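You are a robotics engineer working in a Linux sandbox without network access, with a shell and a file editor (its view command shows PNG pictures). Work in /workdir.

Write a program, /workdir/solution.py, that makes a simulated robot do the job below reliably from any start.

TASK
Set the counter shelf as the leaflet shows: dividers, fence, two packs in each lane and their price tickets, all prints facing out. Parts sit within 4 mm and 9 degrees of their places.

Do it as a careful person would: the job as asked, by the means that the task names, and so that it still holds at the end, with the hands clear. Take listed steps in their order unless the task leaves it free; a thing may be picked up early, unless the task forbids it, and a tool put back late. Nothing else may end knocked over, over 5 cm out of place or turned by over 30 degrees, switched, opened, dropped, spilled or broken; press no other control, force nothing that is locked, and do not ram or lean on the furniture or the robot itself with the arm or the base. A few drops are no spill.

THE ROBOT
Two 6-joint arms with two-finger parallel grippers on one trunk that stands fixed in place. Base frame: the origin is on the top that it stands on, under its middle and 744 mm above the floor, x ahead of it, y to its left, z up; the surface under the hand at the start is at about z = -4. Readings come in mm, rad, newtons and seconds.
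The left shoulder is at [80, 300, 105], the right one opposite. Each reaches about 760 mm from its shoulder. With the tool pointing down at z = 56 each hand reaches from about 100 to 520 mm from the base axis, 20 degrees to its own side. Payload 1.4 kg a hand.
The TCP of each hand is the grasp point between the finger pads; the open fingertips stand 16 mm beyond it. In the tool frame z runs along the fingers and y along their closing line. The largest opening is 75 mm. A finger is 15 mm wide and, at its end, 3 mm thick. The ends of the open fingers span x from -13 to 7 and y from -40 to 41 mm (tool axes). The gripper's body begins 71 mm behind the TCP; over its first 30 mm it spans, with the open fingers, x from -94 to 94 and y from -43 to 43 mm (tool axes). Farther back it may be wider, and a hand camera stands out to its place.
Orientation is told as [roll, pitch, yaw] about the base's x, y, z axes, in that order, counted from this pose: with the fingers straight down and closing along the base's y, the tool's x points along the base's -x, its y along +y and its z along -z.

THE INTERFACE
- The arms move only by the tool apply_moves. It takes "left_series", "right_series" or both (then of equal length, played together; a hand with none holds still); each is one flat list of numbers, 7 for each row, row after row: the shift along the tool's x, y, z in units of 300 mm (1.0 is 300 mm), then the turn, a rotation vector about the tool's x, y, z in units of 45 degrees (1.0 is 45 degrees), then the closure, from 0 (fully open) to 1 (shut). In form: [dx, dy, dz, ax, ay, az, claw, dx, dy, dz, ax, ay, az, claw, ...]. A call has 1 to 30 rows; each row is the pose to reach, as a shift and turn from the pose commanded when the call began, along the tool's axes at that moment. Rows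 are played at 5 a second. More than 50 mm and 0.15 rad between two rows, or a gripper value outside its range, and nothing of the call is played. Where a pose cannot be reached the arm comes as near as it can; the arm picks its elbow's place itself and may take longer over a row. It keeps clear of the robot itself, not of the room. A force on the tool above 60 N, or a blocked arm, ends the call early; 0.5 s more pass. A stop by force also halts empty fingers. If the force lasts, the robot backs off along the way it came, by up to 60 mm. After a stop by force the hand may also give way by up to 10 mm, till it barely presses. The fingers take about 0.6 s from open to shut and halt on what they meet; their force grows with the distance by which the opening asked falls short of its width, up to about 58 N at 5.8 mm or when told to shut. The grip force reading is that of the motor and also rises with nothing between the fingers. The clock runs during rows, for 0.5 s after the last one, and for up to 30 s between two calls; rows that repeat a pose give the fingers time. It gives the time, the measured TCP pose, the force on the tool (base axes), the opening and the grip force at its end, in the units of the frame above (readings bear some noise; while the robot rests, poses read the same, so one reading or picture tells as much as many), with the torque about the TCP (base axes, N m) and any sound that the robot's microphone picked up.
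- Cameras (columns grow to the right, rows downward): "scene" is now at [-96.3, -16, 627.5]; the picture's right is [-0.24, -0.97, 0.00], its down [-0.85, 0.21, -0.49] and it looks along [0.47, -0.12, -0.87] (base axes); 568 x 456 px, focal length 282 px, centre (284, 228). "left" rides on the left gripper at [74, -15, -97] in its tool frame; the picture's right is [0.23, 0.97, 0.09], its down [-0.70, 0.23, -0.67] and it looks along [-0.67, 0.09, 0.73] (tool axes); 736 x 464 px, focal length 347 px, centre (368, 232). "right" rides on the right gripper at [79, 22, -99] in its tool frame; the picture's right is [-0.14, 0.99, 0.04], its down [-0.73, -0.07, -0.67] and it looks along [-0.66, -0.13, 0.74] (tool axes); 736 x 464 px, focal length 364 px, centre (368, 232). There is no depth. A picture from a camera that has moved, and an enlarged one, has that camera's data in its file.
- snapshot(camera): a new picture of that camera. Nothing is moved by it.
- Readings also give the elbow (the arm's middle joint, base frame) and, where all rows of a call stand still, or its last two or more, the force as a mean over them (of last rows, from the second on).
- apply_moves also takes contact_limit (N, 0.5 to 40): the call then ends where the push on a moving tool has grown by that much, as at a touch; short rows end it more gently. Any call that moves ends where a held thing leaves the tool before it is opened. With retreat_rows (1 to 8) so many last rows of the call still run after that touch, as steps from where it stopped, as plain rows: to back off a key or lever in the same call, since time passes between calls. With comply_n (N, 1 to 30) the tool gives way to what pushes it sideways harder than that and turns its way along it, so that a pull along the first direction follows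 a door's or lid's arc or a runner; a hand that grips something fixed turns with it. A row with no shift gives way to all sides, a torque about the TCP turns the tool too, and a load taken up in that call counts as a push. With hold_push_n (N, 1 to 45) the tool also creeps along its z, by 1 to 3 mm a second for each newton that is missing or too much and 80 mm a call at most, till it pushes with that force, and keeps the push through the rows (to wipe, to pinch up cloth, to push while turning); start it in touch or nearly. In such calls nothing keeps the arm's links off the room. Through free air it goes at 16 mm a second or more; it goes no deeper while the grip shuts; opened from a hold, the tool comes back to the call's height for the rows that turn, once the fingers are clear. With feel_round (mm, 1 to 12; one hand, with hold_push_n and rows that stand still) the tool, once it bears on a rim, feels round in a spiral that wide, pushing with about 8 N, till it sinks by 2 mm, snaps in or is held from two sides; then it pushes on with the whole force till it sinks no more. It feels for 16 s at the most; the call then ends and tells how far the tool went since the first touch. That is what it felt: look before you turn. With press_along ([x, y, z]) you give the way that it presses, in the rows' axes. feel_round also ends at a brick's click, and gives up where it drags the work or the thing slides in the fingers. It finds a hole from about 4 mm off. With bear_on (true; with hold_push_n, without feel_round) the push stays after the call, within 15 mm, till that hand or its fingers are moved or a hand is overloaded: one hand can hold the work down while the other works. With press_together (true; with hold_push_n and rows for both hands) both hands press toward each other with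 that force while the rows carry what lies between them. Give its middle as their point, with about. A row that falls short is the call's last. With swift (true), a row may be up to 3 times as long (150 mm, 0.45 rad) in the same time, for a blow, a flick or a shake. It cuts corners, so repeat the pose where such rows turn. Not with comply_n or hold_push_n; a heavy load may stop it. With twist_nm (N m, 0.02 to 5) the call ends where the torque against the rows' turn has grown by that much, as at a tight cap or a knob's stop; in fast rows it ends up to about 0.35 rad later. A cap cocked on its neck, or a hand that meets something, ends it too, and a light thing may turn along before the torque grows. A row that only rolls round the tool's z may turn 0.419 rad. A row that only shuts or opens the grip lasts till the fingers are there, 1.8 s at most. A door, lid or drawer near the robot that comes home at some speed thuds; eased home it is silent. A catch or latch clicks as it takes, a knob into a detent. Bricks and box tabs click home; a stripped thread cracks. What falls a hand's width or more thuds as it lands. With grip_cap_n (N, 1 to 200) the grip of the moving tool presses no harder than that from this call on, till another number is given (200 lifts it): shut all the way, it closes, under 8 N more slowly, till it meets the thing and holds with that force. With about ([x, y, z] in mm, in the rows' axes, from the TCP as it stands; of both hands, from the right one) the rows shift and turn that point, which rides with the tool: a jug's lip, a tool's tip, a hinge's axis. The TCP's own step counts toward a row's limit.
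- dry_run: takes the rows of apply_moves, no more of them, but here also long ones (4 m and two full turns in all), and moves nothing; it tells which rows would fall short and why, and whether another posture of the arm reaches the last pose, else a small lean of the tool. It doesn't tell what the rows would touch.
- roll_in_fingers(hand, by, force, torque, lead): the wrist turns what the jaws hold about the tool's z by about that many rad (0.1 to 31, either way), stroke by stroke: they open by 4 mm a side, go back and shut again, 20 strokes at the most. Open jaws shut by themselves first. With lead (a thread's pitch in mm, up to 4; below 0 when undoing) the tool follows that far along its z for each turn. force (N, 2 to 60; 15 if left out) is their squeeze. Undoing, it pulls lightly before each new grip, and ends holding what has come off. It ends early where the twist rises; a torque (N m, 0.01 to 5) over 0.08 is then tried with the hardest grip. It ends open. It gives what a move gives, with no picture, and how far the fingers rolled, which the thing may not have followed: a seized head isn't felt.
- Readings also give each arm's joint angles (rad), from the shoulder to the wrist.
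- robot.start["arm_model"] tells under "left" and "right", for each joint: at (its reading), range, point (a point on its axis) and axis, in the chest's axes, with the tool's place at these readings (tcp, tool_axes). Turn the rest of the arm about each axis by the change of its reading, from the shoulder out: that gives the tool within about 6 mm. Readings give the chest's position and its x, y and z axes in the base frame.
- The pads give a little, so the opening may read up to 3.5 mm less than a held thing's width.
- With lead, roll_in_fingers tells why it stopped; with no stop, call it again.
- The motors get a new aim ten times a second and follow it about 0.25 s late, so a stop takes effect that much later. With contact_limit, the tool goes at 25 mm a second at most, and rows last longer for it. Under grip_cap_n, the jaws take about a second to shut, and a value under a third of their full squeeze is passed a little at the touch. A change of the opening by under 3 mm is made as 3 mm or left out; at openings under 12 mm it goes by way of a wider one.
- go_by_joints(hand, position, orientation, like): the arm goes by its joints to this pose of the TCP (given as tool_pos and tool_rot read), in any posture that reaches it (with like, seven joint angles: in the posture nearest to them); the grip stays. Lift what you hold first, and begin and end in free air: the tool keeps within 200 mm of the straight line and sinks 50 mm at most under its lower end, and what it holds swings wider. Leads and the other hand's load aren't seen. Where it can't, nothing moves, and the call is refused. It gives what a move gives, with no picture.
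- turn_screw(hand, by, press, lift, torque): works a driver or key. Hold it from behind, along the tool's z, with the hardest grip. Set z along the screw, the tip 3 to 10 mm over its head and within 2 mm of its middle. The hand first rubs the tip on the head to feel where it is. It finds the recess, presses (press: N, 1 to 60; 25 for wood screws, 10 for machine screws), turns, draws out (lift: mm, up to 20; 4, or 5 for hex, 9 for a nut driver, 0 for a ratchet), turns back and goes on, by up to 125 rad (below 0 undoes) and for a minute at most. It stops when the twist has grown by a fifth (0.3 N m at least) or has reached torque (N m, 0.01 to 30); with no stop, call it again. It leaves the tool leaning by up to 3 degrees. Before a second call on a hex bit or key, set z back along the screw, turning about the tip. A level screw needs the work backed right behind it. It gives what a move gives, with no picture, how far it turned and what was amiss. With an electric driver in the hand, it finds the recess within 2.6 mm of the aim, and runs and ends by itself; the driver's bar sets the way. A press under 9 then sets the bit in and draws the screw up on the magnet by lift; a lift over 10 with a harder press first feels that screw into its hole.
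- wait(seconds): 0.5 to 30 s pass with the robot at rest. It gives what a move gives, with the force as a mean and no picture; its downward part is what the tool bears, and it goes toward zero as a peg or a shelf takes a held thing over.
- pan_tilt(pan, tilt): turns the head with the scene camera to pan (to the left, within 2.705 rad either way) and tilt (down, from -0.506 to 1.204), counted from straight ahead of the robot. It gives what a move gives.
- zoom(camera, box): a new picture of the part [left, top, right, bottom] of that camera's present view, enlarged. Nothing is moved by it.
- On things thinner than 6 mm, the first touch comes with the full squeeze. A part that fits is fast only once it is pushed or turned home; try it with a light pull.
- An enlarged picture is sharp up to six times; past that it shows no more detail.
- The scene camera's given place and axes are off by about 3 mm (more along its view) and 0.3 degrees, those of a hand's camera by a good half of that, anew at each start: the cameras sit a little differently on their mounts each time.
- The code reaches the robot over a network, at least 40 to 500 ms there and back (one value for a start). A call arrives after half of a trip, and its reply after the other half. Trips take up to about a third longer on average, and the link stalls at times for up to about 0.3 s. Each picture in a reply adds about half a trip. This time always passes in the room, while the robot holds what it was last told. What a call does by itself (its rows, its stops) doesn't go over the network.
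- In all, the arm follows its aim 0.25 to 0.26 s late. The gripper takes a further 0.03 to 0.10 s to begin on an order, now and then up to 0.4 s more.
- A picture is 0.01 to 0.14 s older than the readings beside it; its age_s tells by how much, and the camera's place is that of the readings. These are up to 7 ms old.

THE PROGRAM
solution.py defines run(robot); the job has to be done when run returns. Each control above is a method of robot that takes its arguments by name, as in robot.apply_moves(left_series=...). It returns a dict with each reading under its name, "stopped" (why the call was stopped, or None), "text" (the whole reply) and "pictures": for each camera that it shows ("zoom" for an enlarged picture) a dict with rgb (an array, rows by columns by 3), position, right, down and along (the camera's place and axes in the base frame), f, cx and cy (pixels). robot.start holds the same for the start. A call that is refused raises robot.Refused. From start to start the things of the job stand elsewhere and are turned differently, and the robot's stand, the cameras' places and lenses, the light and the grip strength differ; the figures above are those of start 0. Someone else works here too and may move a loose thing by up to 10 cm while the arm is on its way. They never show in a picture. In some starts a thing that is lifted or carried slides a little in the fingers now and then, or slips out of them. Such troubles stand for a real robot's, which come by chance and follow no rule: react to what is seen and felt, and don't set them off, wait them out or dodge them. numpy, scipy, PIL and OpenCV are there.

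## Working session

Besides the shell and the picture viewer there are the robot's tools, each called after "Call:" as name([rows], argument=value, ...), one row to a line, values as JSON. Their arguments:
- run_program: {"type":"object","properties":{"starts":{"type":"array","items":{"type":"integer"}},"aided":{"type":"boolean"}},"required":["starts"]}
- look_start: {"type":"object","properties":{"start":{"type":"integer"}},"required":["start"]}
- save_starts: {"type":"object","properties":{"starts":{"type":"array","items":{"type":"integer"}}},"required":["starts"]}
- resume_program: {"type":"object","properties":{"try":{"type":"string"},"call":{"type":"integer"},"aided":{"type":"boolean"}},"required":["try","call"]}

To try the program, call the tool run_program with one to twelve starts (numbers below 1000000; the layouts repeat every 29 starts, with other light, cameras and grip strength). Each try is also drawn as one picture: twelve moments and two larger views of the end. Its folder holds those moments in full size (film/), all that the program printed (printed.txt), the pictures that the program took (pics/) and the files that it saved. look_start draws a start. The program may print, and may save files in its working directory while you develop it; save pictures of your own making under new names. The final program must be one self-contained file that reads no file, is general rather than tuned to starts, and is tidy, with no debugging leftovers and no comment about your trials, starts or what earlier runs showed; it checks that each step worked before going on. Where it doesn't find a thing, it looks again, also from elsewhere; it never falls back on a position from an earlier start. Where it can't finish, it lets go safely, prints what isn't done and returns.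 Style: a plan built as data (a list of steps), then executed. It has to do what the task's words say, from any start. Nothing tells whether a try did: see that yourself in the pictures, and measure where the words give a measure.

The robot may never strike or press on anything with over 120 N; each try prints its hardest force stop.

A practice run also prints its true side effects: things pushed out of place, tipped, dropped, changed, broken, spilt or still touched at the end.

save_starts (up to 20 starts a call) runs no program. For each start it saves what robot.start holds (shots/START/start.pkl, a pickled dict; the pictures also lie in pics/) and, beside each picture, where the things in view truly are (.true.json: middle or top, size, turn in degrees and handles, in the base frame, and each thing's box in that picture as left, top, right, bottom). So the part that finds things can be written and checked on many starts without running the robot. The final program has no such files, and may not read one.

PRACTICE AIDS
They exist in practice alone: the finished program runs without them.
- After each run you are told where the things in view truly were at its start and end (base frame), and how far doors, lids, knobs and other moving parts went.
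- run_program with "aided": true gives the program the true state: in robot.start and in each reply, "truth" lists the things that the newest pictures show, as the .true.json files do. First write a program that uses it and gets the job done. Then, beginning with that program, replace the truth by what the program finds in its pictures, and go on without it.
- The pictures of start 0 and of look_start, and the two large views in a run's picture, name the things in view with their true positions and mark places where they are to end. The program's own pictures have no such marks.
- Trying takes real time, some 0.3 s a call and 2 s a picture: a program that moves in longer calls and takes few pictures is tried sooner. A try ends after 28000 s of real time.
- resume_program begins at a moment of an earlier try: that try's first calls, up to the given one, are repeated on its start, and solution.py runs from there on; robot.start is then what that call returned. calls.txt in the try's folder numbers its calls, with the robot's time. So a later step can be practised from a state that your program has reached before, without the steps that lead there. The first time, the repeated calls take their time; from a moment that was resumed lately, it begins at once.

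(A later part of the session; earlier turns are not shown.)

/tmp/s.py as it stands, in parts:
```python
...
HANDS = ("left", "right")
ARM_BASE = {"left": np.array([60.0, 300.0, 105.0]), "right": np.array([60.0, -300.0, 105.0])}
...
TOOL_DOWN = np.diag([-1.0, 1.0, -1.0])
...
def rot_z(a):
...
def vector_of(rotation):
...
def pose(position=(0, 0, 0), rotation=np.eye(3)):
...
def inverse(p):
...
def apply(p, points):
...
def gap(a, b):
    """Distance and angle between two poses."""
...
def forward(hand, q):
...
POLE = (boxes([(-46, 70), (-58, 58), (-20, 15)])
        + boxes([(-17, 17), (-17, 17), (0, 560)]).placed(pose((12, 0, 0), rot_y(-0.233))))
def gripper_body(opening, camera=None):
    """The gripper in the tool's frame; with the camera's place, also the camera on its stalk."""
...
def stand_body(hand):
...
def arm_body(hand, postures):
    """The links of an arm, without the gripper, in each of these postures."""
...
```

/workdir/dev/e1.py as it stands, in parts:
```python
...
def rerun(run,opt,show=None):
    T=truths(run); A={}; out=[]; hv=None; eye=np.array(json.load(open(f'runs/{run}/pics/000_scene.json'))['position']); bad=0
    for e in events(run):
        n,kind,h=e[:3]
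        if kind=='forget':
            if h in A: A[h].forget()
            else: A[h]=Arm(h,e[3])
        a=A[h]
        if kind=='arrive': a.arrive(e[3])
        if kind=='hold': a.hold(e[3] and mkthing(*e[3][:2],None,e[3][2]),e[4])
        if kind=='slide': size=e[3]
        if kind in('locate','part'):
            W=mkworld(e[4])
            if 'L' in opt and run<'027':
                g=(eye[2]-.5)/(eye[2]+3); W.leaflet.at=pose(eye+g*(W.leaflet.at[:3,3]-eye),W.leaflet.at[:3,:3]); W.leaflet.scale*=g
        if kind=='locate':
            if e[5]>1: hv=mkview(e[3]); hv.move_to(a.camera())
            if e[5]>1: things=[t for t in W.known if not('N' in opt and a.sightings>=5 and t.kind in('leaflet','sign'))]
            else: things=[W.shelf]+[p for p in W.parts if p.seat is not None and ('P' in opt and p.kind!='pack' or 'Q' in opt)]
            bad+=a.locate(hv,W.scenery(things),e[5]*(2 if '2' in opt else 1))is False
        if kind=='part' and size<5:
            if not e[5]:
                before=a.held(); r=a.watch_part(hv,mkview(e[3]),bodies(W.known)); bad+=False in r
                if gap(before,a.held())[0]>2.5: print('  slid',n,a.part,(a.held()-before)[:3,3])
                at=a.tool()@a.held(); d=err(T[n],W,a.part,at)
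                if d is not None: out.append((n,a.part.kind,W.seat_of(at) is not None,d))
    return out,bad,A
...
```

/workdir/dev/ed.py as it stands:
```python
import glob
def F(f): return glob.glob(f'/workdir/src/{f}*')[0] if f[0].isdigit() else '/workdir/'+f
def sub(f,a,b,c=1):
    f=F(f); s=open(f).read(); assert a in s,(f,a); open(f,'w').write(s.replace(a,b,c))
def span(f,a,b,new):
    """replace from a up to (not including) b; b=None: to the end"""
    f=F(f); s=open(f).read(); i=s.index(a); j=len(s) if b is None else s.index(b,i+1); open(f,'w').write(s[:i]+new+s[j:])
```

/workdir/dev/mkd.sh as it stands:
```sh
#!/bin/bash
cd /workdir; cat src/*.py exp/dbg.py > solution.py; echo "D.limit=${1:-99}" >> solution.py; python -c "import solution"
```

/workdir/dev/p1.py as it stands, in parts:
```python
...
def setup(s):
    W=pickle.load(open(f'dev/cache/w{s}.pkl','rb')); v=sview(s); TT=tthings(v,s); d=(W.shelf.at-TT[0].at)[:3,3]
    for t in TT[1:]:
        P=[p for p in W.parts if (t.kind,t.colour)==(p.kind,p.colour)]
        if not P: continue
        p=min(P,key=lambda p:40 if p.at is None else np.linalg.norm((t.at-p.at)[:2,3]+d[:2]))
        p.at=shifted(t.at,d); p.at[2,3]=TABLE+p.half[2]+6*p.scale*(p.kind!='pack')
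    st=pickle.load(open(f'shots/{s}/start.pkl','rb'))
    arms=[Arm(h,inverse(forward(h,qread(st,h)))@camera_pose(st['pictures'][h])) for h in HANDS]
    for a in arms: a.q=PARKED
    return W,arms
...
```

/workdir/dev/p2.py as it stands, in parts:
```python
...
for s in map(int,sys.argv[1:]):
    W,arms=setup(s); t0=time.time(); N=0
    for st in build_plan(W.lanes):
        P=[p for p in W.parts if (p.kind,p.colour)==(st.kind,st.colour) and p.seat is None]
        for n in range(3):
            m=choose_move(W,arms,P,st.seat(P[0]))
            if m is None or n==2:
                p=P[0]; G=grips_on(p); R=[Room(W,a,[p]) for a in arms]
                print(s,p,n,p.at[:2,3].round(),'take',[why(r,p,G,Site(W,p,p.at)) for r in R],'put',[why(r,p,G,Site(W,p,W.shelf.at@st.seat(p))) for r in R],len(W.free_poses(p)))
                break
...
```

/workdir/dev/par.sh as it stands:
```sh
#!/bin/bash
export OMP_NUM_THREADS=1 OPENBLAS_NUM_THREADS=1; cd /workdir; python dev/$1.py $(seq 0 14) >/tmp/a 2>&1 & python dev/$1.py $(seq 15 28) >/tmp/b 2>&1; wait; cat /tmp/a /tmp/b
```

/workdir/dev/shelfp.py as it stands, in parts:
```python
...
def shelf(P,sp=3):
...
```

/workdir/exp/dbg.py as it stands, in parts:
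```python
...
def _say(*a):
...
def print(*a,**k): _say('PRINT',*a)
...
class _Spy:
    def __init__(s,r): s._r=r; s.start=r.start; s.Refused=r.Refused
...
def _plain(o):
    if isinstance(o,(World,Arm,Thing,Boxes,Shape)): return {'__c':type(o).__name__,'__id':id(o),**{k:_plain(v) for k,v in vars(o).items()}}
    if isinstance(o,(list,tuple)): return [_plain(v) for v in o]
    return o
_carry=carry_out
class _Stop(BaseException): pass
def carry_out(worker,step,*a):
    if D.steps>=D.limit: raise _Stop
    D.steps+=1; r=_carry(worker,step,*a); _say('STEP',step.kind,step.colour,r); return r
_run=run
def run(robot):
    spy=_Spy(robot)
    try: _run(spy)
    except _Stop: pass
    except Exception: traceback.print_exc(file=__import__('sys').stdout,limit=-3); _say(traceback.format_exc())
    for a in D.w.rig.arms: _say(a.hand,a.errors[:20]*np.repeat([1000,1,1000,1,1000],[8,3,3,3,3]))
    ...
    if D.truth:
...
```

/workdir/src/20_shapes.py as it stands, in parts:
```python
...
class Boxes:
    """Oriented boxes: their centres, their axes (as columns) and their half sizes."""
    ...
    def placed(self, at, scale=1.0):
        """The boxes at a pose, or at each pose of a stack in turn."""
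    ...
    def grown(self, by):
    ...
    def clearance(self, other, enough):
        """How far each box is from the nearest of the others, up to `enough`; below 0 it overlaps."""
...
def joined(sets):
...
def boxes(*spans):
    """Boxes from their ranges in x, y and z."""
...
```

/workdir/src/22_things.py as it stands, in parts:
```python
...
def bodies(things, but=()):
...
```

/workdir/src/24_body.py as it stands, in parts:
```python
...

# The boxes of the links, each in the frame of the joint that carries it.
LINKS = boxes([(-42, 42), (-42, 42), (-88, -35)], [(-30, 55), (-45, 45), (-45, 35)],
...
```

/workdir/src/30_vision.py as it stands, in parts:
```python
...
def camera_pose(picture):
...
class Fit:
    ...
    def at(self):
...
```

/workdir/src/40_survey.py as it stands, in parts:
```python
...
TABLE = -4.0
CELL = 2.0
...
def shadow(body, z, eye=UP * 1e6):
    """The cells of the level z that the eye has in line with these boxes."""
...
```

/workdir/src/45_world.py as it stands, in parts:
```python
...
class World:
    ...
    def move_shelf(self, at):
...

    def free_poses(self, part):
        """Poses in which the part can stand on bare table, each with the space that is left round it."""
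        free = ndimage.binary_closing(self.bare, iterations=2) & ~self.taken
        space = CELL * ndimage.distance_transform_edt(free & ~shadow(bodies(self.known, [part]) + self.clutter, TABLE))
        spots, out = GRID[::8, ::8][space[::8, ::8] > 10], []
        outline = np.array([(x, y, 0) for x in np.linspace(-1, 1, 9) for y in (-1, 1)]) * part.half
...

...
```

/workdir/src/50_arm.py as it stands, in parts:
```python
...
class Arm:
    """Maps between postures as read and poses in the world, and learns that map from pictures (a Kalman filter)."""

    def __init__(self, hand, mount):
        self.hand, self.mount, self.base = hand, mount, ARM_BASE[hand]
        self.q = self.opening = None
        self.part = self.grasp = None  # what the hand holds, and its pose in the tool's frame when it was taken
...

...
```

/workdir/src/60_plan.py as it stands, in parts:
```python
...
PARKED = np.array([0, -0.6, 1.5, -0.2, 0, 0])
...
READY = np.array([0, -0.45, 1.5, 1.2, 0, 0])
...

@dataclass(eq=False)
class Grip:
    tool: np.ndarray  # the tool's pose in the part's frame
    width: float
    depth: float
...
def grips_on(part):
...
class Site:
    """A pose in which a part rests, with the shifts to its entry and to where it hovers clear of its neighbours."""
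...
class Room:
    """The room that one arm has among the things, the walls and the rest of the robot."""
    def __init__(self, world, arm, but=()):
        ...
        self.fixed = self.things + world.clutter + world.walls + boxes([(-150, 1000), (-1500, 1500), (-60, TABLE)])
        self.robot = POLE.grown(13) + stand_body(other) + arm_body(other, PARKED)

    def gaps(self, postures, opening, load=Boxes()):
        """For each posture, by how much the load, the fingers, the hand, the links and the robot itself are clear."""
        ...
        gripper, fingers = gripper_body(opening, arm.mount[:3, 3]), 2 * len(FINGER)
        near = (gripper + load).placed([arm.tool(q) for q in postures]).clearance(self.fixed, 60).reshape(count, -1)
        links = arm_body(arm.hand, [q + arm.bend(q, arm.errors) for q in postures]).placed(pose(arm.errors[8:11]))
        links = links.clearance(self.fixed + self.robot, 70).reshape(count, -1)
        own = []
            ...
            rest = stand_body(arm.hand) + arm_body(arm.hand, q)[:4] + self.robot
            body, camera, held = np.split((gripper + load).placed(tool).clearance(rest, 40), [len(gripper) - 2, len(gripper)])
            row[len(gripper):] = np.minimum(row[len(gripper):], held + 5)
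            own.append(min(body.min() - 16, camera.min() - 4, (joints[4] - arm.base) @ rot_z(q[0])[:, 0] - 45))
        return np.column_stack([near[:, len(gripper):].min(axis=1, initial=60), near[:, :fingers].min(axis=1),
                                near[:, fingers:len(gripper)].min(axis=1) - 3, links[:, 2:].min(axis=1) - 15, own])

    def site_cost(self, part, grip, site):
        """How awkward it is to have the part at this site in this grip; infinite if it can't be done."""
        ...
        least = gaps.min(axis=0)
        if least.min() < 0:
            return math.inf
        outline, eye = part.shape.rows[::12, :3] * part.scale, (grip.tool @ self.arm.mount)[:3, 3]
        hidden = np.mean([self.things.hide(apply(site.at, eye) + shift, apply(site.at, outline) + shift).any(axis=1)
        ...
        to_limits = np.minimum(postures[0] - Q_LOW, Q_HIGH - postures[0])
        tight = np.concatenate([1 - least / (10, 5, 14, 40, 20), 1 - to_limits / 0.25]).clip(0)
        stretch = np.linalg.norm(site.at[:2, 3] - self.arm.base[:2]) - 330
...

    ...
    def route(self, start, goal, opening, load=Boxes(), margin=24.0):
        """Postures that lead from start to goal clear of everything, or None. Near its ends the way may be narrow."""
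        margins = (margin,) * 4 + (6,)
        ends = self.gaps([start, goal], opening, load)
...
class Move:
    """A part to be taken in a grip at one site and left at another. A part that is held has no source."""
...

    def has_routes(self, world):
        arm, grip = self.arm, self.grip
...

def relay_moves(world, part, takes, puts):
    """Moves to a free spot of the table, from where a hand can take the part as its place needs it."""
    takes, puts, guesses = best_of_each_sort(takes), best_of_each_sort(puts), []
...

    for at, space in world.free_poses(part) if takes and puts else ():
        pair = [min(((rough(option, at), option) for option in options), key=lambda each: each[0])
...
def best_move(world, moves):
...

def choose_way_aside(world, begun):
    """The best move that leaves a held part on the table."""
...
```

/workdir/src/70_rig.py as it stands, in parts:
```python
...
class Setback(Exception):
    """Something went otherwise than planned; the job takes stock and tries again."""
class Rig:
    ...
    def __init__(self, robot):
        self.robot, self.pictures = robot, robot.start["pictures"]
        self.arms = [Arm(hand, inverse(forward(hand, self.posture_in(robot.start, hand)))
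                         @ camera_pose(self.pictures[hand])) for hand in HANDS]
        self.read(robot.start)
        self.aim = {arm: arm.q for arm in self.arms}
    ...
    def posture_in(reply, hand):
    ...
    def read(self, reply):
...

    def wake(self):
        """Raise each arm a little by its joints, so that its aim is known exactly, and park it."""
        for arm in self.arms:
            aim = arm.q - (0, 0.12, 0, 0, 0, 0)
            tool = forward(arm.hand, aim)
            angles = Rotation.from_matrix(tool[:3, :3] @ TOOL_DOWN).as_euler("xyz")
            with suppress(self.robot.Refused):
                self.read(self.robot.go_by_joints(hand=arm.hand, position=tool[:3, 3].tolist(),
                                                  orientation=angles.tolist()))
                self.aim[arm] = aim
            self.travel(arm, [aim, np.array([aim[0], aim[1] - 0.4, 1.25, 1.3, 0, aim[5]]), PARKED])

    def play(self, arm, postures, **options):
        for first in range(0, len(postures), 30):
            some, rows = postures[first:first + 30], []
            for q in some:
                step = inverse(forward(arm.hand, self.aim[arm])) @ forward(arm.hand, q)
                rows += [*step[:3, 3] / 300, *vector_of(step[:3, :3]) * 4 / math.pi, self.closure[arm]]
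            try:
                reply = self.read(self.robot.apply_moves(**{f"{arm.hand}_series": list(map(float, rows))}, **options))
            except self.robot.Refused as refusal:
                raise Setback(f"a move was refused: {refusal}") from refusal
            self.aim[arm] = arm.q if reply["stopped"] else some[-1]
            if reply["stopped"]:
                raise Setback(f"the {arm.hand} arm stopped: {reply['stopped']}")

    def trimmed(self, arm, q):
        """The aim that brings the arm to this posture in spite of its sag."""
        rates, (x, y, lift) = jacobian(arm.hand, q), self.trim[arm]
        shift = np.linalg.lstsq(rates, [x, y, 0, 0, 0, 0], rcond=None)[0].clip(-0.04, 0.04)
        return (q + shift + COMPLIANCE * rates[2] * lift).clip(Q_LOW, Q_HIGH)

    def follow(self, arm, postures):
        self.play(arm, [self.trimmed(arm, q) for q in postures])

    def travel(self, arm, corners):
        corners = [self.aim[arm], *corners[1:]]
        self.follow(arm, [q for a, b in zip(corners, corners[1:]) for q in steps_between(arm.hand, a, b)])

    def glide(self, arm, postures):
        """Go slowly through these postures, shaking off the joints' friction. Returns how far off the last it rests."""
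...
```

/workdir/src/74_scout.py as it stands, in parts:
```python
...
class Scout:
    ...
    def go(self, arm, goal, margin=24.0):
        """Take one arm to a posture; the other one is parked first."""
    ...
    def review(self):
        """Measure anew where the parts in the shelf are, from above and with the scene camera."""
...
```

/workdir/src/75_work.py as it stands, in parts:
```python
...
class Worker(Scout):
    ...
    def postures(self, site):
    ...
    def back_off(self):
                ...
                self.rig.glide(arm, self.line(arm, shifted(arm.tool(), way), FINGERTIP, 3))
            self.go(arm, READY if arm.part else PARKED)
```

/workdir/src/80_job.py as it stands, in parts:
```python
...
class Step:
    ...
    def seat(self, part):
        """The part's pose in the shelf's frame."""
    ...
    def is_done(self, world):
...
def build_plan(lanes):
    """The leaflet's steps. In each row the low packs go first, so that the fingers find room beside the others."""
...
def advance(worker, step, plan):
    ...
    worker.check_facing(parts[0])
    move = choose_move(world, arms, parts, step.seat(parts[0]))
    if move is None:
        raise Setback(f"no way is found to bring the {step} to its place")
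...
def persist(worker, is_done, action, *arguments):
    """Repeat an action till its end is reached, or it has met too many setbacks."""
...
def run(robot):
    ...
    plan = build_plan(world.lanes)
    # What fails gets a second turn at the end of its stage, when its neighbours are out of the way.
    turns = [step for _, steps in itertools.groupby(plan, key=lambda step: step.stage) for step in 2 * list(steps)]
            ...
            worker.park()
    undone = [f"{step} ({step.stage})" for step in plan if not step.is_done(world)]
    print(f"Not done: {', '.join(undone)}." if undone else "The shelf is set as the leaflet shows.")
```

Call:
run_program(starts=[0], aided=true)

```text
start 0: the program ran to its end; ended at 73 s after 285 calls; force stops 0; side effects: none; picture: runs/030_start0/film.png
truly, at the start (base frame, mm): counter shelf middle [297.0, -155.0, 56.0], turned 176.0 degrees; shelf divider middle [192.0, 202.0, 23.0], turned -93.0 degrees; shelf divider middle [203.0, 166.0, 23.0], turned -94.0 degrees; shelf divider middle [196.0, 133.0, 23.0], turned -89.0 degrees; front fence middle [140.0, -96.0, 17.0], turned -94.0 degrees; tape pack middle [251.0, -270.0, 33.0], turned 116.0 degrees; tape pack middle [66.0, 111.0, 33.0], turned 29.0 degrees; crayon box middle [-25.0, -228.0, 40.0], turned 33.0 degrees; crayon box middle [410.0, -415.0, 40.0], turned 101.0 degrees; yellow price ticket middle [147.0, -311.0, 17.0], turned -98.0 degrees; chalk box middle [231.0, 269.0, 36.0], turned -44.0 degrees; chalk box middle [66.0, -142.0, 36.0], turned 41.0 degrees; glue stick pack middle [293.0, 123.0, 38.0], turned 116.0 degrees; glue stick pack middle [198.0, -506.0, 38.0], turned 161.0 degrees; orange price ticket middle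 [176.0, -322.0, 17.0], turned 86.0 degrees; tester sign middle [433.0, 383.0, 53.0], turned -94.0 degrees
truly, at the end (base frame, mm): 
52 (True, True, '# at its end (# is at the shoulder); short by # mm and # rad; no clear posture reaches the last pose from here')
25 (False, True, ' at its end (# is at the shoulder); short by # mm and # rad; no clear posture reaches the last pose from here)')
21 (True, True, ' at its end (# is at the shoulder); short by # mm and # rad; another posture of the arm reaches the last pose)')
18 (True, True, ' at its end (# is at the shoulder); short by # mm and # rad; no clear posture reaches the last pose from here)')
14 (False, True, '# at its end (# is at the shoulder); short by # mm and # rad; no clear posture reaches the last pose from here')
5 (True, True, 'every row is in reach')
1 (True, True, "the arm would meet the robot's body; short by # mm and # rad; no clear posture reaches the last pose from here")
1 (True, True, "'t take that pose from this posture; short by # mm and # rad; no clear posture reaches the last pose from here")
1 (True, True, 't take that pose from this posture; short by # mm and # rad; another posture of the arm reaches the last pose)')
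1 (False, True, "the arm would meet the robot's body; short by # mm and # rad; no clear posture reaches the last pose from here")
1 (False, True, ' at its end (# is at the shoulder); short by # mm and # rad; another posture of the arm reaches the last pose)')
```

```bash
cd /workdir && PYTHONPATH=dev python - <<'EOF'
from ed import *
sub('24','''# The boxes of the links''','''def pillar_body(hand):
    """The stand with the round room that the shoulder turns in."""
    turns = [pose(ARM_BASE[hand], rot_z(k * math.pi / 4)) for k in range(4)]
    return stand_body(hand) + boxes([(-48, 48), (-20, 20), (-88, 35)]).placed(turns)


# The boxes of the links''')
sub('50','''    def __init__(self, hand, mount):
        self.hand, self.mount, self.base = hand, mount, ARM_BASE[hand]
''','''    def __init__(self, hand, mount, is_allowed):
        self.hand, self.mount, self.base = hand, mount, ARM_BASE[hand]
        self.is_allowed = is_allowed  # tells whether the robot lets an arm take a posture
''')
sub('60','''        self.robot = POLE.grown(13) + stand_body(other) + arm_body(other, PARKED)
''','''        self.pillars = (POLE + joined(map(pillar_body, HANDS))).placed(pose(arm.errors[8:11]))
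        self.robot = POLE.grown(13) + stand_body(other) + arm_body(other, PARKED)
''')
sub('60','''        near = (gripper + load).placed([arm.tool(q) for q in postures]).clearance(self.fixed, 60).reshape(count, -1)
''','''        near = (gripper + load).placed([arm.tool(q) for q in postures])
        near = near.clearance(self.fixed + self.pillars, 60).reshape(count, -1)
''')
sub('60','''            body, camera, held = np.split((gripper + load).placed(tool).clearance(rest, 40), [len(gripper) - 2, len(gripper)])
            row[len(gripper):] = np.minimum(row[len(gripper):], held + 5)
            own.append(min(body.min() - 16, camera.min() - 4, (joints[4] - arm.base) @ rot_z(q[0])[:, 0] - 45))
''','''            spaces = (gripper + load).placed(tool).clearance(rest, 40)
            body, camera, held = np.split(spaces, [len(gripper) - 2, len(gripper)])
            row[len(gripper):] = np.minimum(row[len(gripper):], held + 5)
            own.append(min(body.min() + 6, camera.min() + 16, (joints[4] - arm.base) @ rot_z(q[0])[:, 0] - 30))
''')
sub('60','''        if least.min() < 0:
            return math.inf
''','''        if least.min() < 0 or not all(self.arm.is_allowed(self.arm, q) for q in postures[gaps[:, 4] < SURELY_ALLOWED]):
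            return math.inf
''')
sub('60','(10, 5, 14, 40, 20)','(10, 5, 14, 40, 42)')
sub('60','margins = (margin,) * 4 + (6,)','margins = (margin,) * 4 + (SURELY_ALLOWED + 6,)')
sub('60','''

@dataclass(eq=False)
class Grip:''','''# With the hand this clear of the robot's own body, there is no need to ask the robot.
SURELY_ALLOWED = 26.0


@dataclass(eq=False)
class Grip:''')
sub('60','''def relay_moves(world, part, takes, puts):
    """Moves to a free spot of the table, from where a hand can take the part as its place needs it."""''','''def relay_moves(world, part, takes, puts, shunned=Boxes()):
    """Moves to a free spot of the table, from where a hand can take the part as its place needs it."""''')
sub('60','world.free_poses(part) if takes','world.free_poses(part, shunned) if takes')
sub('45','def free_poses(self, part):','def free_poses(self, part, shunned):')
sub('45','''        space = CELL * ndimage.distance_transform_edt(free & ~shadow(bodies(self.known, [part]) + self.clutter, TABLE))
''','''        free &= ~shadow(bodies(self.known, [part]) + self.clutter + shunned, TABLE)
        space = CELL * ndimage.distance_transform_edt(free)
''')
span('60','def choose_way_aside',None,'''def ways_to_hold(world, arms, part, site):
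    """Each grip of each arm on the part at this site, as (cost, room, grip, site)."""
    return [(room.site_cost(part, grip, site), room, grip, site)
            for room in [Room(world, arm, [part]) for arm in arms] for grip in grips_on(part)]


def choose_move(world, arms, parts, seat, begun=None):
    """The best move that brings one of these parts to its seat in the shelf, or to a spot on the way there.

    With a move that is begun, the part stays in its grip.
    """
    moves, options = [], []
    for part in parts:
        targets = [Site(world, part, world.shelf.at @ seat @ turn) for turn in part.likenesses]
        takes = begun.present_hold(world) if begun else ways_to_hold(world, arms, part, Site(world, part, part.at))
        moves += [Move(room.arm, part, grip, source, target, cost + grip.cost + room.site_cost(part, grip, target))
                  for cost, room, grip, source in takes if cost < math.inf for target in targets]
        options.append((part, takes, targets))
    direct = best_move(world, moves)
    if direct and (begun or direct.cost < 3.5):
        return direct
    relay = best_move(world, [move for part, takes, targets in options for move in relay_moves(
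        world, part, takes, [put for target in targets for put in ways_to_hold(world, arms, part, target)])])
    return min(filter(None, (direct, relay)), key=lambda each: each.cost, default=None)


def choose_clearing_move(world, arms, part):
    """A move that takes a pack away from beside the part, or None."""
    packs = [each for each in world.loose if each.kind == "pack" and each is not part and gap(each.at, part.at)[0] < 150]
    for pack in sorted(packs, key=lambda each: gap(each.at, part.at)[0]):
        takes = ways_to_hold(world, arms, pack, Site(world, pack, pack.at))
        move = best_move(world, relay_moves(world, pack, takes, takes, boxes([(-130, 130)] * 3).placed(part.at)))
        if move:
            return move
    return None


def choose_way_aside(world, begun):
    """The best move that leaves a held part on the table."""
    holds = begun.present_hold(world)
    return best_move(world, relay_moves(world, begun.part, holds, holds))
''')
sub('60','''    def has_routes(self, world):''','''    def present_hold(self, world):
        return [(0.0, Room(world, self.arm), self.grip, None)]

    def has_routes(self, world):''')
sub('80','    move = choose_move(world, arms, parts, step.seat(parts[0]))\n','    move = choose_move(world, arms, parts, step.seat(parts[0])) or choose_clearing_move(world, arms, parts[0])\n')
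span('70','        self.arms = [Arm(','        self.read(robot.start)','''        mounts = [inverse(forward(hand, self.posture_in(robot.start, hand))) @ camera_pose(self.pictures[hand])
                  for hand in HANDS]
        self.arms = [Arm(hand, mount, self.is_allowed) for hand, mount in zip(HANDS, mounts)]
''')
span('70','    def wake(self):','    def trimmed','''    def wake(self):
        """Raise each arm and park it."""
        for arm in self.arms:
            self.pin(arm, arm.q - (0, 0.12, 0, 0, 0, 0))
            q = self.aim[arm]
            self.travel(arm, [q, np.array([q[0], q[1] - 0.4, 1.25, 1.3, 0, q[5]]), PARKED])

    def pin(self, arm, q):
        """Go by the joints to a posture close by, so that the arm's aim is known exactly."""
        tool = forward(arm.hand, q)
        angles = Rotation.from_matrix(tool[:3, :3] @ TOOL_DOWN).as_euler("xyz")
        with suppress(self.robot.Refused):
            self.read(self.robot.go_by_joints(hand=arm.hand, position=tool[:3, 3].tolist(), orientation=angles.tolist()))
            self.aim[arm] = q

    def series(self, arm, postures):
        rows, undo = [], inverse(forward(arm.hand, self.aim[arm]))
        for q in postures:
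            step = undo @ forward(arm.hand, q)
            rows += [*step[:3, 3] / 300, *vector_of(step[:3, :3]) * 4 / math.pi, self.closure[arm]]
        return {f"{arm.hand}_series": list(map(float, rows))}

    def is_allowed(self, arm, q):
        corners = self.aim[arm], READY, np.r_[q[0], 0.25, 1.6, 1.1, q[4:]], q
        way = [each for a, b in zip(corners, corners[1:]) for each in np.linspace(a, b, 4)[1:]]
        with suppress(self.robot.Refused):
            return "short" not in self.robot.dry_run(**self.series(arm, way))["text"]
        return False

    def play(self, arm, postures, **options):
        for first in range(0, len(postures), 30):
            some = postures[first:first + 30]
            try:
                reply = self.read(self.robot.apply_moves(**self.series(arm, some), **options))
            except self.robot.Refused as refusal:
                raise Setback(f"a move was refused: {refusal}") from refusal
            trouble = reply["stopped"] or ("out of reach" in reply["text"] and "it fell short")
            self.aim[arm] = arm.q if trouble else some[-1]
            if trouble:
                raise Setback(f"the {arm.hand} arm: {trouble}")

''')
sub('75','''            self.go(arm, READY if arm.part else PARKED)
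''','''            self.go(arm, READY)
            self.rig.pin(arm, READY)
''')
span('80','    # What fails gets a second turn','    undone =','''    for _, stage in itertools.groupby(plan, key=lambda step: step.stage):
        if not carry_out(worker, list(stage), plan):
            break
''')
span('80','def carry_out(','def run(','''def work_at(worker, step, plan):
    """Returns whether the hands are free afterwards."""
    persist(worker, lambda: step.is_done(worker.world), advance, worker, step, plan)
    return persist(worker, lambda: not worker.is_holding, put_aside, worker)


def carry_out(worker, stage, plan):
    """Do a stage's steps and check them; what is amiss gets another turn. Returns whether the hands are free."""
    for _ in range(3):
        if not all(work_at(worker, step, plan) for step in stage):
            return False
        with suppress(Setback):
            worker.review()
        if all(step.is_done(worker.world) for step in stage):
            break
    return True


''')
f='exp/dbg.py'
sub(f,'_carry=carry_out','_carry=work_at'); sub(f,'def carry_out(worker,step,*a):\n','def work_at(worker,step,*a):\n    if step.is_done(worker.world): return True\n')
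sub(f,"_say('STEP',step.kind,step.colour,r)","_say('STEP',step.kind,step.colour,step.is_done(worker.world))")
sub(f,"for k,v in vars(o).items()}}","for k,v in vars(o).items() if k!='is_allowed'}}")
sub(f,"(World,Arm,Thing,Boxes,Shape)","(World,Arm,Thing,Boxes,Shape,Grip,Move,Site)")
sub(f,"    spy=_Spy(robot)\n","    spy=_Spy(robot); pickle.dump(robot.start,open('start.pkl','wb'))\n")
sub('dev/p1.py',"camera_pose(st['pictures'][h]))","camera_pose(st['pictures'][h]),lambda a,q:Room(W,a).gaps([q],20)[0,4]>7)")
sub('dev/e1.py',"Arm(h,e[3])","Arm(h,e[3],None)")
sub('dev/p2.py',"W,arms=setup(s); t0","W,arms=setup(s); rnd=np.random.default_rng(s+int(os.environ.get('SEED',0))*100)\n    for a in arms: a.errors[:6]=rnd.normal(size=6)*.025; a.errors[8:11]=rnd.normal(size=3)*4\n    t0")
sub('dev/p2.py',"for n in range(3):","for n in range(5):"); sub('dev/p2.py',"n==2","n==4")
sub('dev/p2.py',"m=choose_move(W,arms,P,st.seat(P[0]))","m=choose_move(W,arms,P,st.seat(P[0])) or print(f'<{s} clear {P[0]}>',end='') or choose_clearing_move(W,arms,P[0])")
sub('dev/p2.py',"W.free_poses(p)","W.free_poses(p,Boxes())")
EOF
SEED=0 dev/par.sh p2 | sed -E 's/\[[0-9]+:-?[0-9]+ [0-9]+s\] //g'; echo;  SEED=1 dev/par.sh p2 | sed -E 's/\[[0-9]+:-?[0-9]+ [0-9]+s\] //g'
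```

```text
<0 clear yellow ticket>0 yellow ticket 0 [ 154. -315.] take ['[ 25   4 -10  26  -5][3 0 0 0 0]', '[23  4 13 55  2][3 0 0 0 0]'] put ['ok15', 'ok25'] 280
<4 clear fence>4 fence 0 [206.  80.] take ['ok3', '[12  7 -1 21 46][3 3 0 0 0]'] put ['ok12', 'ok7'] 148
<11 clear fence><11 clear fence>11 fence 1 [ 219. -279.] take ['[27 13 -3 44 46][3 0 0 0 0]', '[27  4 -1  4 46][3 0 0 0 0]'] put ['[17  2 21 50 46][3 0 0 0 0]', 'ok20'] 146
Still running in the background as job /tmp/bash_jobs.1000/35b56bed3c3d (pid 7709).
```

```bash
cd /workdir && sleep 200; cat /tmp/bash_jobs.1000/35b56bed3c3d/stdout | tail -n +4; cat > dev/p4.py <<'EOF'
from p1 import *
for s in (4,11):
    W,arms=setup(s); plan=build_plan(W.lanes)
    for st,p in zip(plan[:3],W.parts): p.seat=st.seat(p); W.move_shelf(W.shelf.at)
    p=W.parts[3]; src=Site(W,p,p.at); TG=[Site(W,p,W.shelf.at@plan[3].seat(p)@t) for t in p.likenesses]
    print(s,[(str(t),apply(inverse(p.at),t.at[:3,3])[:2].round().tolist()) for t in W.loose if t.kind=='pack' and gap(t.at,p.at)[0]<190])
    for a in arms:
        r=Room(W,a,[p]); o=[]
        for g in grips_on(p):
            Q=src.postures(a,g,.05)
            if Q is None: continue
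            G=gripper_body(11,a.mount[:3,3]).placed(a.tool(Q[0])); c=[(G.clearance(t.body(),30).min(),str(t),G.clearance(t.body(),30).argmin()) for t in W.known if t is not p]
            o.append((min(c),g.tool[0,3].round(),round(g.tool[0,2],2),g.tool[1,1],[round(r.site_cost(p,g,t),1) for t in [src]+TG]))
        for e in sorted(o,key=lambda e:-e[0][0])[:5]: print('  ',a.hand,round(e[0][0]),*e[0][1:],*e[1:])
EOF
python dev/p4.py
```

```text
<0 clear yellow ticket>0 yellow ticket 0 [ 154. -315.] take ['[ 25   4 -10  26  18][3 0 0 0 0]', 'ok2'] put ['ok15', 'ok25'] 280
<4 clear fence>4 fence 0 [206.  80.] take ['ok3', '[12 10 -1 21 46][3 3 0 0 0]'] put ['ok12', 'ok7'] 148
<11 clear fence><11 clear fence>11 fence 1 [ 219. -279.] take ['[27 13 -3 44 46][3 0 0 0 0]', '[27  4 -1  4 46][3 0 2 0 0]'] put ['[17  2 21 43 46][3 0 0 1 0]', 'ok21'] 146
<19 clear orange pack>19 orange pack 0 [ 442. -157.] take ['[ 23 -15  -2  55  46][3 0 3 0 0]', '[26 -1 15 23 46][3 0 0 3 0]'] put ['-', 'ok30'] 218
4 [('orange pack', [146.0, -54.0]), ('orange pack', [148.0, 30.0])]
   left 14 shelf 18 -20.0 0.59 -1.0 [inf, inf, inf]
   left 14 shelf 18 -37.0 0.41 -1.0 [inf, inf, inf]
   left 14 shelf 18 -39.0 0.59 -1.0 [inf, inf, inf]
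   left 14 shelf 18 -40.0 0.72 -1.0 [inf, inf, inf]
   left 14 shelf 18 -21.0 0.72 -1.0 [inf, inf, inf]
   right 2 sign 21 -34.0 0.0 -1.0 [inf, inf, inf]
   right -2 sign 18 -15.0 0.0 -1.0 [inf, inf, inf]
   right -2 sign 18 -32.0 -0.21 -1.0 [inf, inf, 0.5]
   right -2 sign 18 -31.0 -0.41 -1.0 [inf, inf, 0.5]
   right -2 sign 18 -13.0 -0.21 -1.0 [inf, inf, 1.6]
11 [('orange pack', [-157.0, -73.0]), ('yellow pack', [107.0, -56.0])]
   left 0 sign 18 -40.0 0.72 1.0 [inf, 3.5, inf]
   left 0 sign 18 -39.0 0.59 1.0 [inf, 2.2, inf]
   left 0 sign 18 -21.0 0.72 1.0 [inf, inf, inf]
   left 0 sign 18 -20.0 0.59 1.0 [inf, inf, inf]
   left 0 sign 18 9.0 0.72 1.0 [inf, inf, inf]
   right 0 sign 18 -20.0 0.59 -1.0 [inf, inf, inf]
   right 0 sign 18 -36.0 0.21 -1.0 [inf, inf, inf]
   right 0 sign 18 -18.0 0.41 -1.0 [inf, inf, inf]
   right 0 sign 18 -34.0 0.0 -1.0 [inf, 1.9, 1.9]
   right 0 sign 18 10.0 0.59 -1.0 [inf, inf, inf]
```

```bash
cd /workdir && ls && wc -l src/*.py && ls dev exp runs
```

```text
dev
exp
pics
runs
shots
solution.py
src
start0
v
    12 src/00_head.py
   149 src/10_kin.py
   117 src/20_shapes.py
   114 src/22_things.py
    53 src/24_body.py
   263 src/30_vision.py
   183 src/40_survey.py
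   155 src/45_world.py
   134 src/50_arm.py
   253 src/60_plan.py
   151 src/70_rig.py
   216 src/74_scout.py
   214 src/75_work.py
   126 src/80_job.py
  2140 total
dev:
a3.py
armerr.py
b1.py
b2.py
b3.py
b4.py
ba.py
cache
d1.py
d20.py
d21.py
d6.py
d7.py
e1.py
ed.py
ek.py
errs.py
fit0.pkl
fit1.pkl
jumps.py
ld.py
lg.sh
lib.py
m.py
mk.sh
mkd.sh
mm.py
mont.py
n1.py
o1.py
o2.py
o3.py
o4.py
o5.py
o6.py
old
p1.py
p2.py
p3.py
p4.py
par.sh
r1.py
r2.py
r3.py
replay.py
s1.py
s2.py
s3.py
s4.py
s5.py
s6.py
s7.py
s8.py
shelfp.py
sum.py
sv.py
tr.py
truth.pkl
tt.py
w1.py
w2.py
w3.py

exp:
base.py
dbg.py
e1.py
e2.py
e20.py
e21.py
e3.py
e4.py
e5.py
e6.py

runs:
002_start1
004_start16
006_start16
007_start16
008_start1
008_start16
009_start16
009_start9
010_start0
010_start1
010_start10
010_start11
010_start2
010_start3
010_start4
010_start5
010_start6
010_start7
010_start8
010_start9
011_start14
012_start14
013_start0
013_start1
013_start2
013_start3
013_start4
013_start5
013_start6
013_start7
013_start8
013_start9
014_start14
015_start10
015_start11
015_start12
015_start13
015_start15
015_start16
015_start17
015_start18
015_start34
015_start7
016_start19
016_start20
016_start21
016_start22
016_start23
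016_start24
016_start25
016_start26
016_start27
016_start28
017_start16
018_start16
019_start16
020_start16
021_start16
021_start22
021_start5
021_start9
022_start16
022_start9
023_start16
023_start9
024_start16
024_start22
024_start9
025_start0
025_start1
025_start10
025_start11
025_start14
025_start2
025_start3
025_start4
025_start5
025_start6
025_start7
025_start8
026_start10
026_start2
026_start3
026_start5
027_start0
028_start0
029_start5
030_start0
```

```bash
cd /workdir && cat src/00_head.py src/20_shapes.py src/22_things.py
```

```text
"""Set up the counter shelf as its leaflet shows: dividers, fence, packs and price tickets."""

import itertools
import math
from contextlib import suppress
from dataclasses import dataclass
from functools import cache, cached_property

import cv2
import numpy as np
from scipy import ndimage
from scipy.spatial.transform import Rotation


# ---------------------------------------------------------------------------
# Boxes and shapes
# ---------------------------------------------------------------------------

SIGNS = np.array([(a, b, c) for a in (-1, 1) for b in (-1, 1) for c in (-1, 1)], float)
# By how many pixels a picture may misplace one point of an edge, and an edge as a whole; by how many mm a shape may.
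POINT_NOISE, EDGE_NOISE, SHAPE_NOISE = 0.55, 0.4, 0.3


class Boxes:
    """Oriented boxes: their centres, their axes (as columns) and their half sizes."""

    def __init__(self, centres=(), axes=(), halves=()):
        self.centres, self.halves = np.reshape(centres, (-1, 3)), np.reshape(halves, (-1, 3))
        self.axes = np.reshape(axes, (-1, 3, 3))

    def __len__(self):
        return len(self.centres)

    def __getitem__(self, which):
        return Boxes(self.centres[which], self.axes[which], self.halves[which])

    def __add__(self, other):
        return joined([self, other])

    def placed(self, at, scale=1.0):
        """The boxes at a pose, or at each pose of a stack in turn."""
        at = np.reshape(at, (-1, 1, 4, 4))
        centres = (at[..., :3, :3] @ (self.centres * scale)[..., None])[..., 0] + at[..., :3, 3]
        return Boxes(centres, at[..., :3, :3] @ self.axes, np.tile(self.halves * scale, (len(at), 1)))

    def grown(self, by):
        return Boxes(self.centres, self.axes, self.halves + by)

    def corners(self):
        return self.centres[:, None] + np.einsum("nij,nkj->nki", self.axes, SIGNS * self.halves[:, None])

    def hide(self, eye, points):
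        """Whether the line of sight from the eye to each point passes through each box."""
        start = np.einsum("ni,nij->jn", eye - self.centres, self.axes)
        enter, leave = 0.0, 1.0
        for k in range(3):
            rate = 1 / ((points - eye) @ self.axes[:, :, k].T + 1e-9)
            middle, half = -start[k] * rate, self.halves[:, k] * np.abs(rate)
            enter, leave = np.maximum(enter, middle - half), np.minimum(leave, middle + half)
        return enter < leave

    def clearance(self, other, enough):
        """How far each box is from the nearest of the others, up to `enough`; below 0 it overlaps."""
        spans = [np.einsum("nij,nj->ni", np.abs(each.axes), each.halves) for each in (self, other)]
        near = True
        for k in range(3):
            near &= (np.abs(self.centres[:, k, None] - other.centres[:, k])
                     < spans[0][:, k, None] + spans[1][:, k] + enough)
        mine, theirs = np.nonzero(near)
        a, b = self.axes[mine].transpose(0, 2, 1), other.axes[theirs].transpose(0, 2, 1)
        ways = np.concatenate([a, b, unit(np.cross(a[:, :, None], b[:, None]).reshape(-1, 9, 3) + 1e-6)], axis=1)
        apart_by = (np.abs(ways @ (self.centres[mine] - other.centres[theirs])[..., None])
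                    - np.abs(ways @ self.axes[mine]) @ self.halves[mine][..., None]
                    - np.abs(ways @ other.axes[theirs]) @ other.halves[theirs][..., None])
        out = np.full(len(self), float(enough))
        np.minimum.at(out, mine, apart_by.max(axis=(1, 2), initial=-1e9))
        return out


def joined(sets):
    sets = [Boxes(), *sets]
    return Boxes(*(np.concatenate([getattr(each, name) for each in sets]) for name in ("centres", "axes", "halves")))


def boxes(*spans):
    """Boxes from their ranges in x, y and z."""
    spans = np.array(spans, float)
    return Boxes(spans.mean(axis=2), [np.eye(3)] * len(spans), np.ptp(spans, axis=2) / 2)


class Shape:
    """A body of boxes, and points along the edges that show in a picture.

    Each row has the point, the edge's direction, the direction in which the picture is brighter (zero if
    unknown), the normal of a face that must be in sight (or zero), the number of a box that does not hide it,
    whether that face is round and shows an edge only where it turns away, and the point's weight in a fit.
    """

    def __init__(self, body=Boxes(), rows=np.zeros((0, 15)), spacing=2.5, faint=False):
        self.body, self.rows, self.spacing, self.faint = body, rows, spacing, faint

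    def edge(self, a, b, bright=(0, 0, 0), facing=(0, 0, 0), within=-1, contour=False):
        a, b = np.array(a, float), np.array(b, float)
        count = min(max(2, round(np.linalg.norm(b - a) / self.spacing)), 48)
        shares = (np.arange(count)[:, None] + 0.5) / count
        rest = [*unit(b - a), *bright, *facing, within, contour, 1 / (POINT_NOISE ** 2 + count * EDGE_NOISE ** 2)]
        self.rows = np.vstack([self.rows, np.hstack([a + shares * (b - a), np.tile(rest, (count, 1))])])

    def lines(self, scale):
        """The points and directions of the sharp edges."""
        return self.rows[self.rows[:, 13] == 0, :6] * np.repeat([scale, 1], 3)

    def placed_rows(self, at, scale):
        rows = self.rows.copy()
        rows[:, :3] = apply(at, rows[:, :3] * scale)
        rows[:, 3:12] = (rows[:, 3:12].reshape(-1, 3) @ at[:3, :3].T).reshape(-1, 9)
        return rows

    def in_sight(self, view, at, scale=1.0, blockers=Boxes(), border=3):
        """The rows that this view shows, in the world's frame."""
        rows = self.placed_rows(at, scale)
        sight = unit(view.eye - rows[:, :3])
        along = np.einsum("ij,ij->i", sight, rows[:, 3:6])
        facing = np.einsum("ij,ij->i", unit(sight - along[:, None] * rows[:, 3:6]), rows[:, 9:12])
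        turned = np.where(rows[:, 13], np.abs(facing) < 0.16, facing >= 0.15 * rows[:, 9:12].any(axis=1))
        rows = rows[turned & (np.abs(along) < 0.97) & view.shows(rows[:, :3], border)]
        own = self.body.placed(at, scale).grown(-0.05).hide(view.eye, rows[:, :3])
        rows = rows[~(own & (rows[:, 12:13] != np.arange(len(self.body)))).any(axis=1)]
        return rows[view.sees(rows[:, :3], blockers, border)]


# ---------------------------------------------------------------------------
# The things of the job
# ---------------------------------------------------------------------------
# Sizes are in mm at scale 1. Seen from its front, a thing's x runs to the right, y away
# and z up. A part's origin is its middle; the shelf's and the leaflet's lie on the table.

COLOURS = ("red", "orange", "yellow", "blue")
PACK_HEIGHT = {"red": 78, "orange": 90, "yellow": 94, "blue": 86}
PLATE_SIZE = {"divider": (84, 4, 46), "fence": (270, 4, 34), "ticket": (46, 4, 34), "sign": (124.5, 3, 112)}
LANE_PITCH, SHELF_FLOOR, SEAT_LEVEL, SHELF_TOP, RACK_FLOOR, RACK_TOP = 68.0, 15.0, 16.0, 128.0, 6.0, 19.0
DIVIDER_Y, FENCE_Y, TICKET_Y, BACK_ROW_Y, FRONT_ROW_Y = 21.4, -28.6, -59.1, 43.5, 0.5
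FENCE_STRIPE = ((10.1, 1), (14.4, -1))
LEAFLET_LEAN, LEAFLET_FOOT = math.radians(30), 4.5
HALF_TURN = pose(rotation=rot_z(math.pi))


def shelf_shape():
    shape = Shape(boxes([(-142.8, 142.8), (-69, 69), (3, SHELF_FLOOR)],
                        [(-139.5, 139.5), (65, 68.7), (SHELF_FLOOR, SHELF_TOP)]), spacing=3.5)

    def slot(x, y, half, top):
        shape.body += boxes([(x - half - 4.2, x + half + 4.2), (y - 6.6, y + 6.6), (SHELF_FLOOR, top)])
        own = len(shape.body) - 1
        for out, z, bright, lean, within in ((4.2, top, -1, 0, -1), (1.75, top, 1, 0, own), (0, top - 3.2, 1, 1, own)):
            a, b = half + out, 2.4 + out
            for side in (-1, 1):
                shape.edge((x - a, y + side * b, z), (x + a, y + side * b, z), (0, side * bright, lean),
                           (0, -0.8 * side * lean, 0.6 * lean), within)
                shape.edge((x + side * a, y - b, z), (x + side * a, y + b, z), (side * bright, 0, lean),
                           (-0.8 * side * lean, 0, 0.6 * lean), within)

    slot(0, FENCE_Y, 135.8, 28.1)
    for lane in range(4):
        slot((lane - 1.5) * LANE_PITCH, TICKET_Y, 23.6, 25.1)
    shape.edge((-142.8, -69, SHELF_FLOOR), (142.8, -69, SHELF_FLOOR), (0, 1, 0), (0, -1, 0))
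    for y in (65, 68.7):
        for z in (104.4, SHELF_TOP):
            shape.edge((-139.5, y, z), (139.5, y, z))
    for side in (-1, 1):
        shape.edge((-142.8, side * 69, 3), (142.8, side * 69, 3))
        for z in (3, SHELF_FLOOR):
            shape.edge((side * 142.8, -69, z), (side * 142.8, 69, z))
        for y in (65, 68.7):
            shape.edge((side * 139.5, y, 75), (side * 139.5, y, SHELF_TOP))
        shape.body += boxes([(side * 134, side * 138), (-21.9, 65), (SHELF_FLOOR, 50)])
        shape.body += boxes([(-2, 2), (0, 84), (-25, 0)]).placed(pose((side * 136, -21.9, 50), rot_x(0.28)))
        for x, bright in ((134, side), (138, -side)):
            shape.edge((side * x, -21.9, 50), (side * x, 65, 75), (bright, 0, 0))
            shape.edge((side * x, -21.9, 28), (side * x, -21.9, 50))
    for x in (-LANE_PITCH, 0, LANE_PITCH):
        shape.body += boxes([(x - 4.5, x + 4.5), (56, 65), (SHELF_FLOOR, 43)],
                            [(x - 4.5, x + 4.5), (-21, -11), (SHELF_FLOOR, 28)])
    return shape


def leaflet_shape():
    shape = Shape(boxes([(-210, 210), (0.5, 3), (0, 300)]), spacing=6.0)
    for x in (-210, 210):
        shape.edge((x, 0, 0), (x, 0, 300))
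    for x in (-201, -100.5, 0, 100.5, 201):
        shape.edge((x, 0, 7), (x, 0, 269.5))
    for half, z in ((210, 0), (201, 138.5), (201, 269.5), (210, 300)):
        shape.edge((-half, 0, z), (half, 0, z))
    return shape


def box_shape(size, rounding=0.0):
    """A box; one with rounded corners is white, and its top is brighter than what lies beside it."""
    half = np.array(size) / 2 - 0.15
    shape = Shape(Boxes((0, 0, 0), np.eye(3), half), faint=rounding > 0)
    for corner in SIGNS * half:
        for k in np.flatnonzero((corner < 0) & (half > rounding)):
            way = np.eye(3)[k]
            bright = (0, -np.sign(corner[1]) * (rounding > 0 and k == 0 and corner[2] > 0), 0)
            shape.edge(corner + way * rounding, corner + way * (2 * half[k] - rounding), bright)
    for corner, angle in itertools.product(SIGNS[SIGNS[:, 1] < 0], np.radians((9, 27, 45, 63, 81)) if rounding else ()):
        normal = corner * (math.cos(angle), 0, math.sin(angle))
        point = corner * (half - (rounding, 0, rounding)) + rounding * normal
        shape.edge(point, point * (1, -1, 1), facing=normal, within=0, contour=True)
    return shape


class Thing:
    """A thing and what is known of it."""

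    def __init__(self, kind, colour=None, at=None, scale=1.0):
        self.kind, self.colour, self.at, self.scale = kind, colour, at, scale
        self.hue, self.failed_grips = None, []
        self.front = 0.0  # how sure it is which side is its front
        self.seat = None  # its pose in the shelf's frame, once it is in there
        self.likenesses = (np.eye(4), HALF_TURN) if kind in ("divider", "fence") else (np.eye(4),)
        if kind in ("shelf", "leaflet"):
            self.shape = shelf_shape() if kind == "shelf" else leaflet_shape()
        else:
            self.shape = box_shape(PLATE_SIZE.get(kind) or (52, 38, PACK_HEIGHT[colour]), 8.5 * (kind == "divider"))
        if kind == "fence":
            for side, (z, bright) in itertools.product((-1, 1), FENCE_STRIPE):
                self.shape.edge((-134, 1.85 * side, z), (134, 1.85 * side, z), (0, 0, bright), (0, side, 0))

    def __str__(self):
        return f"{self.colour} {self.kind}" if self.colour in COLOURS else self.kind

    @property
    def half(self):
        return self.shape.body.halves[0] * self.scale

    def body(self, at=None):
        return self.shape.body.placed(self.at if at is None else at, self.scale)


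def bodies(things, but=()):
    return joined(thing.body() for thing in things if thing.at is not None and thing not in but)
```

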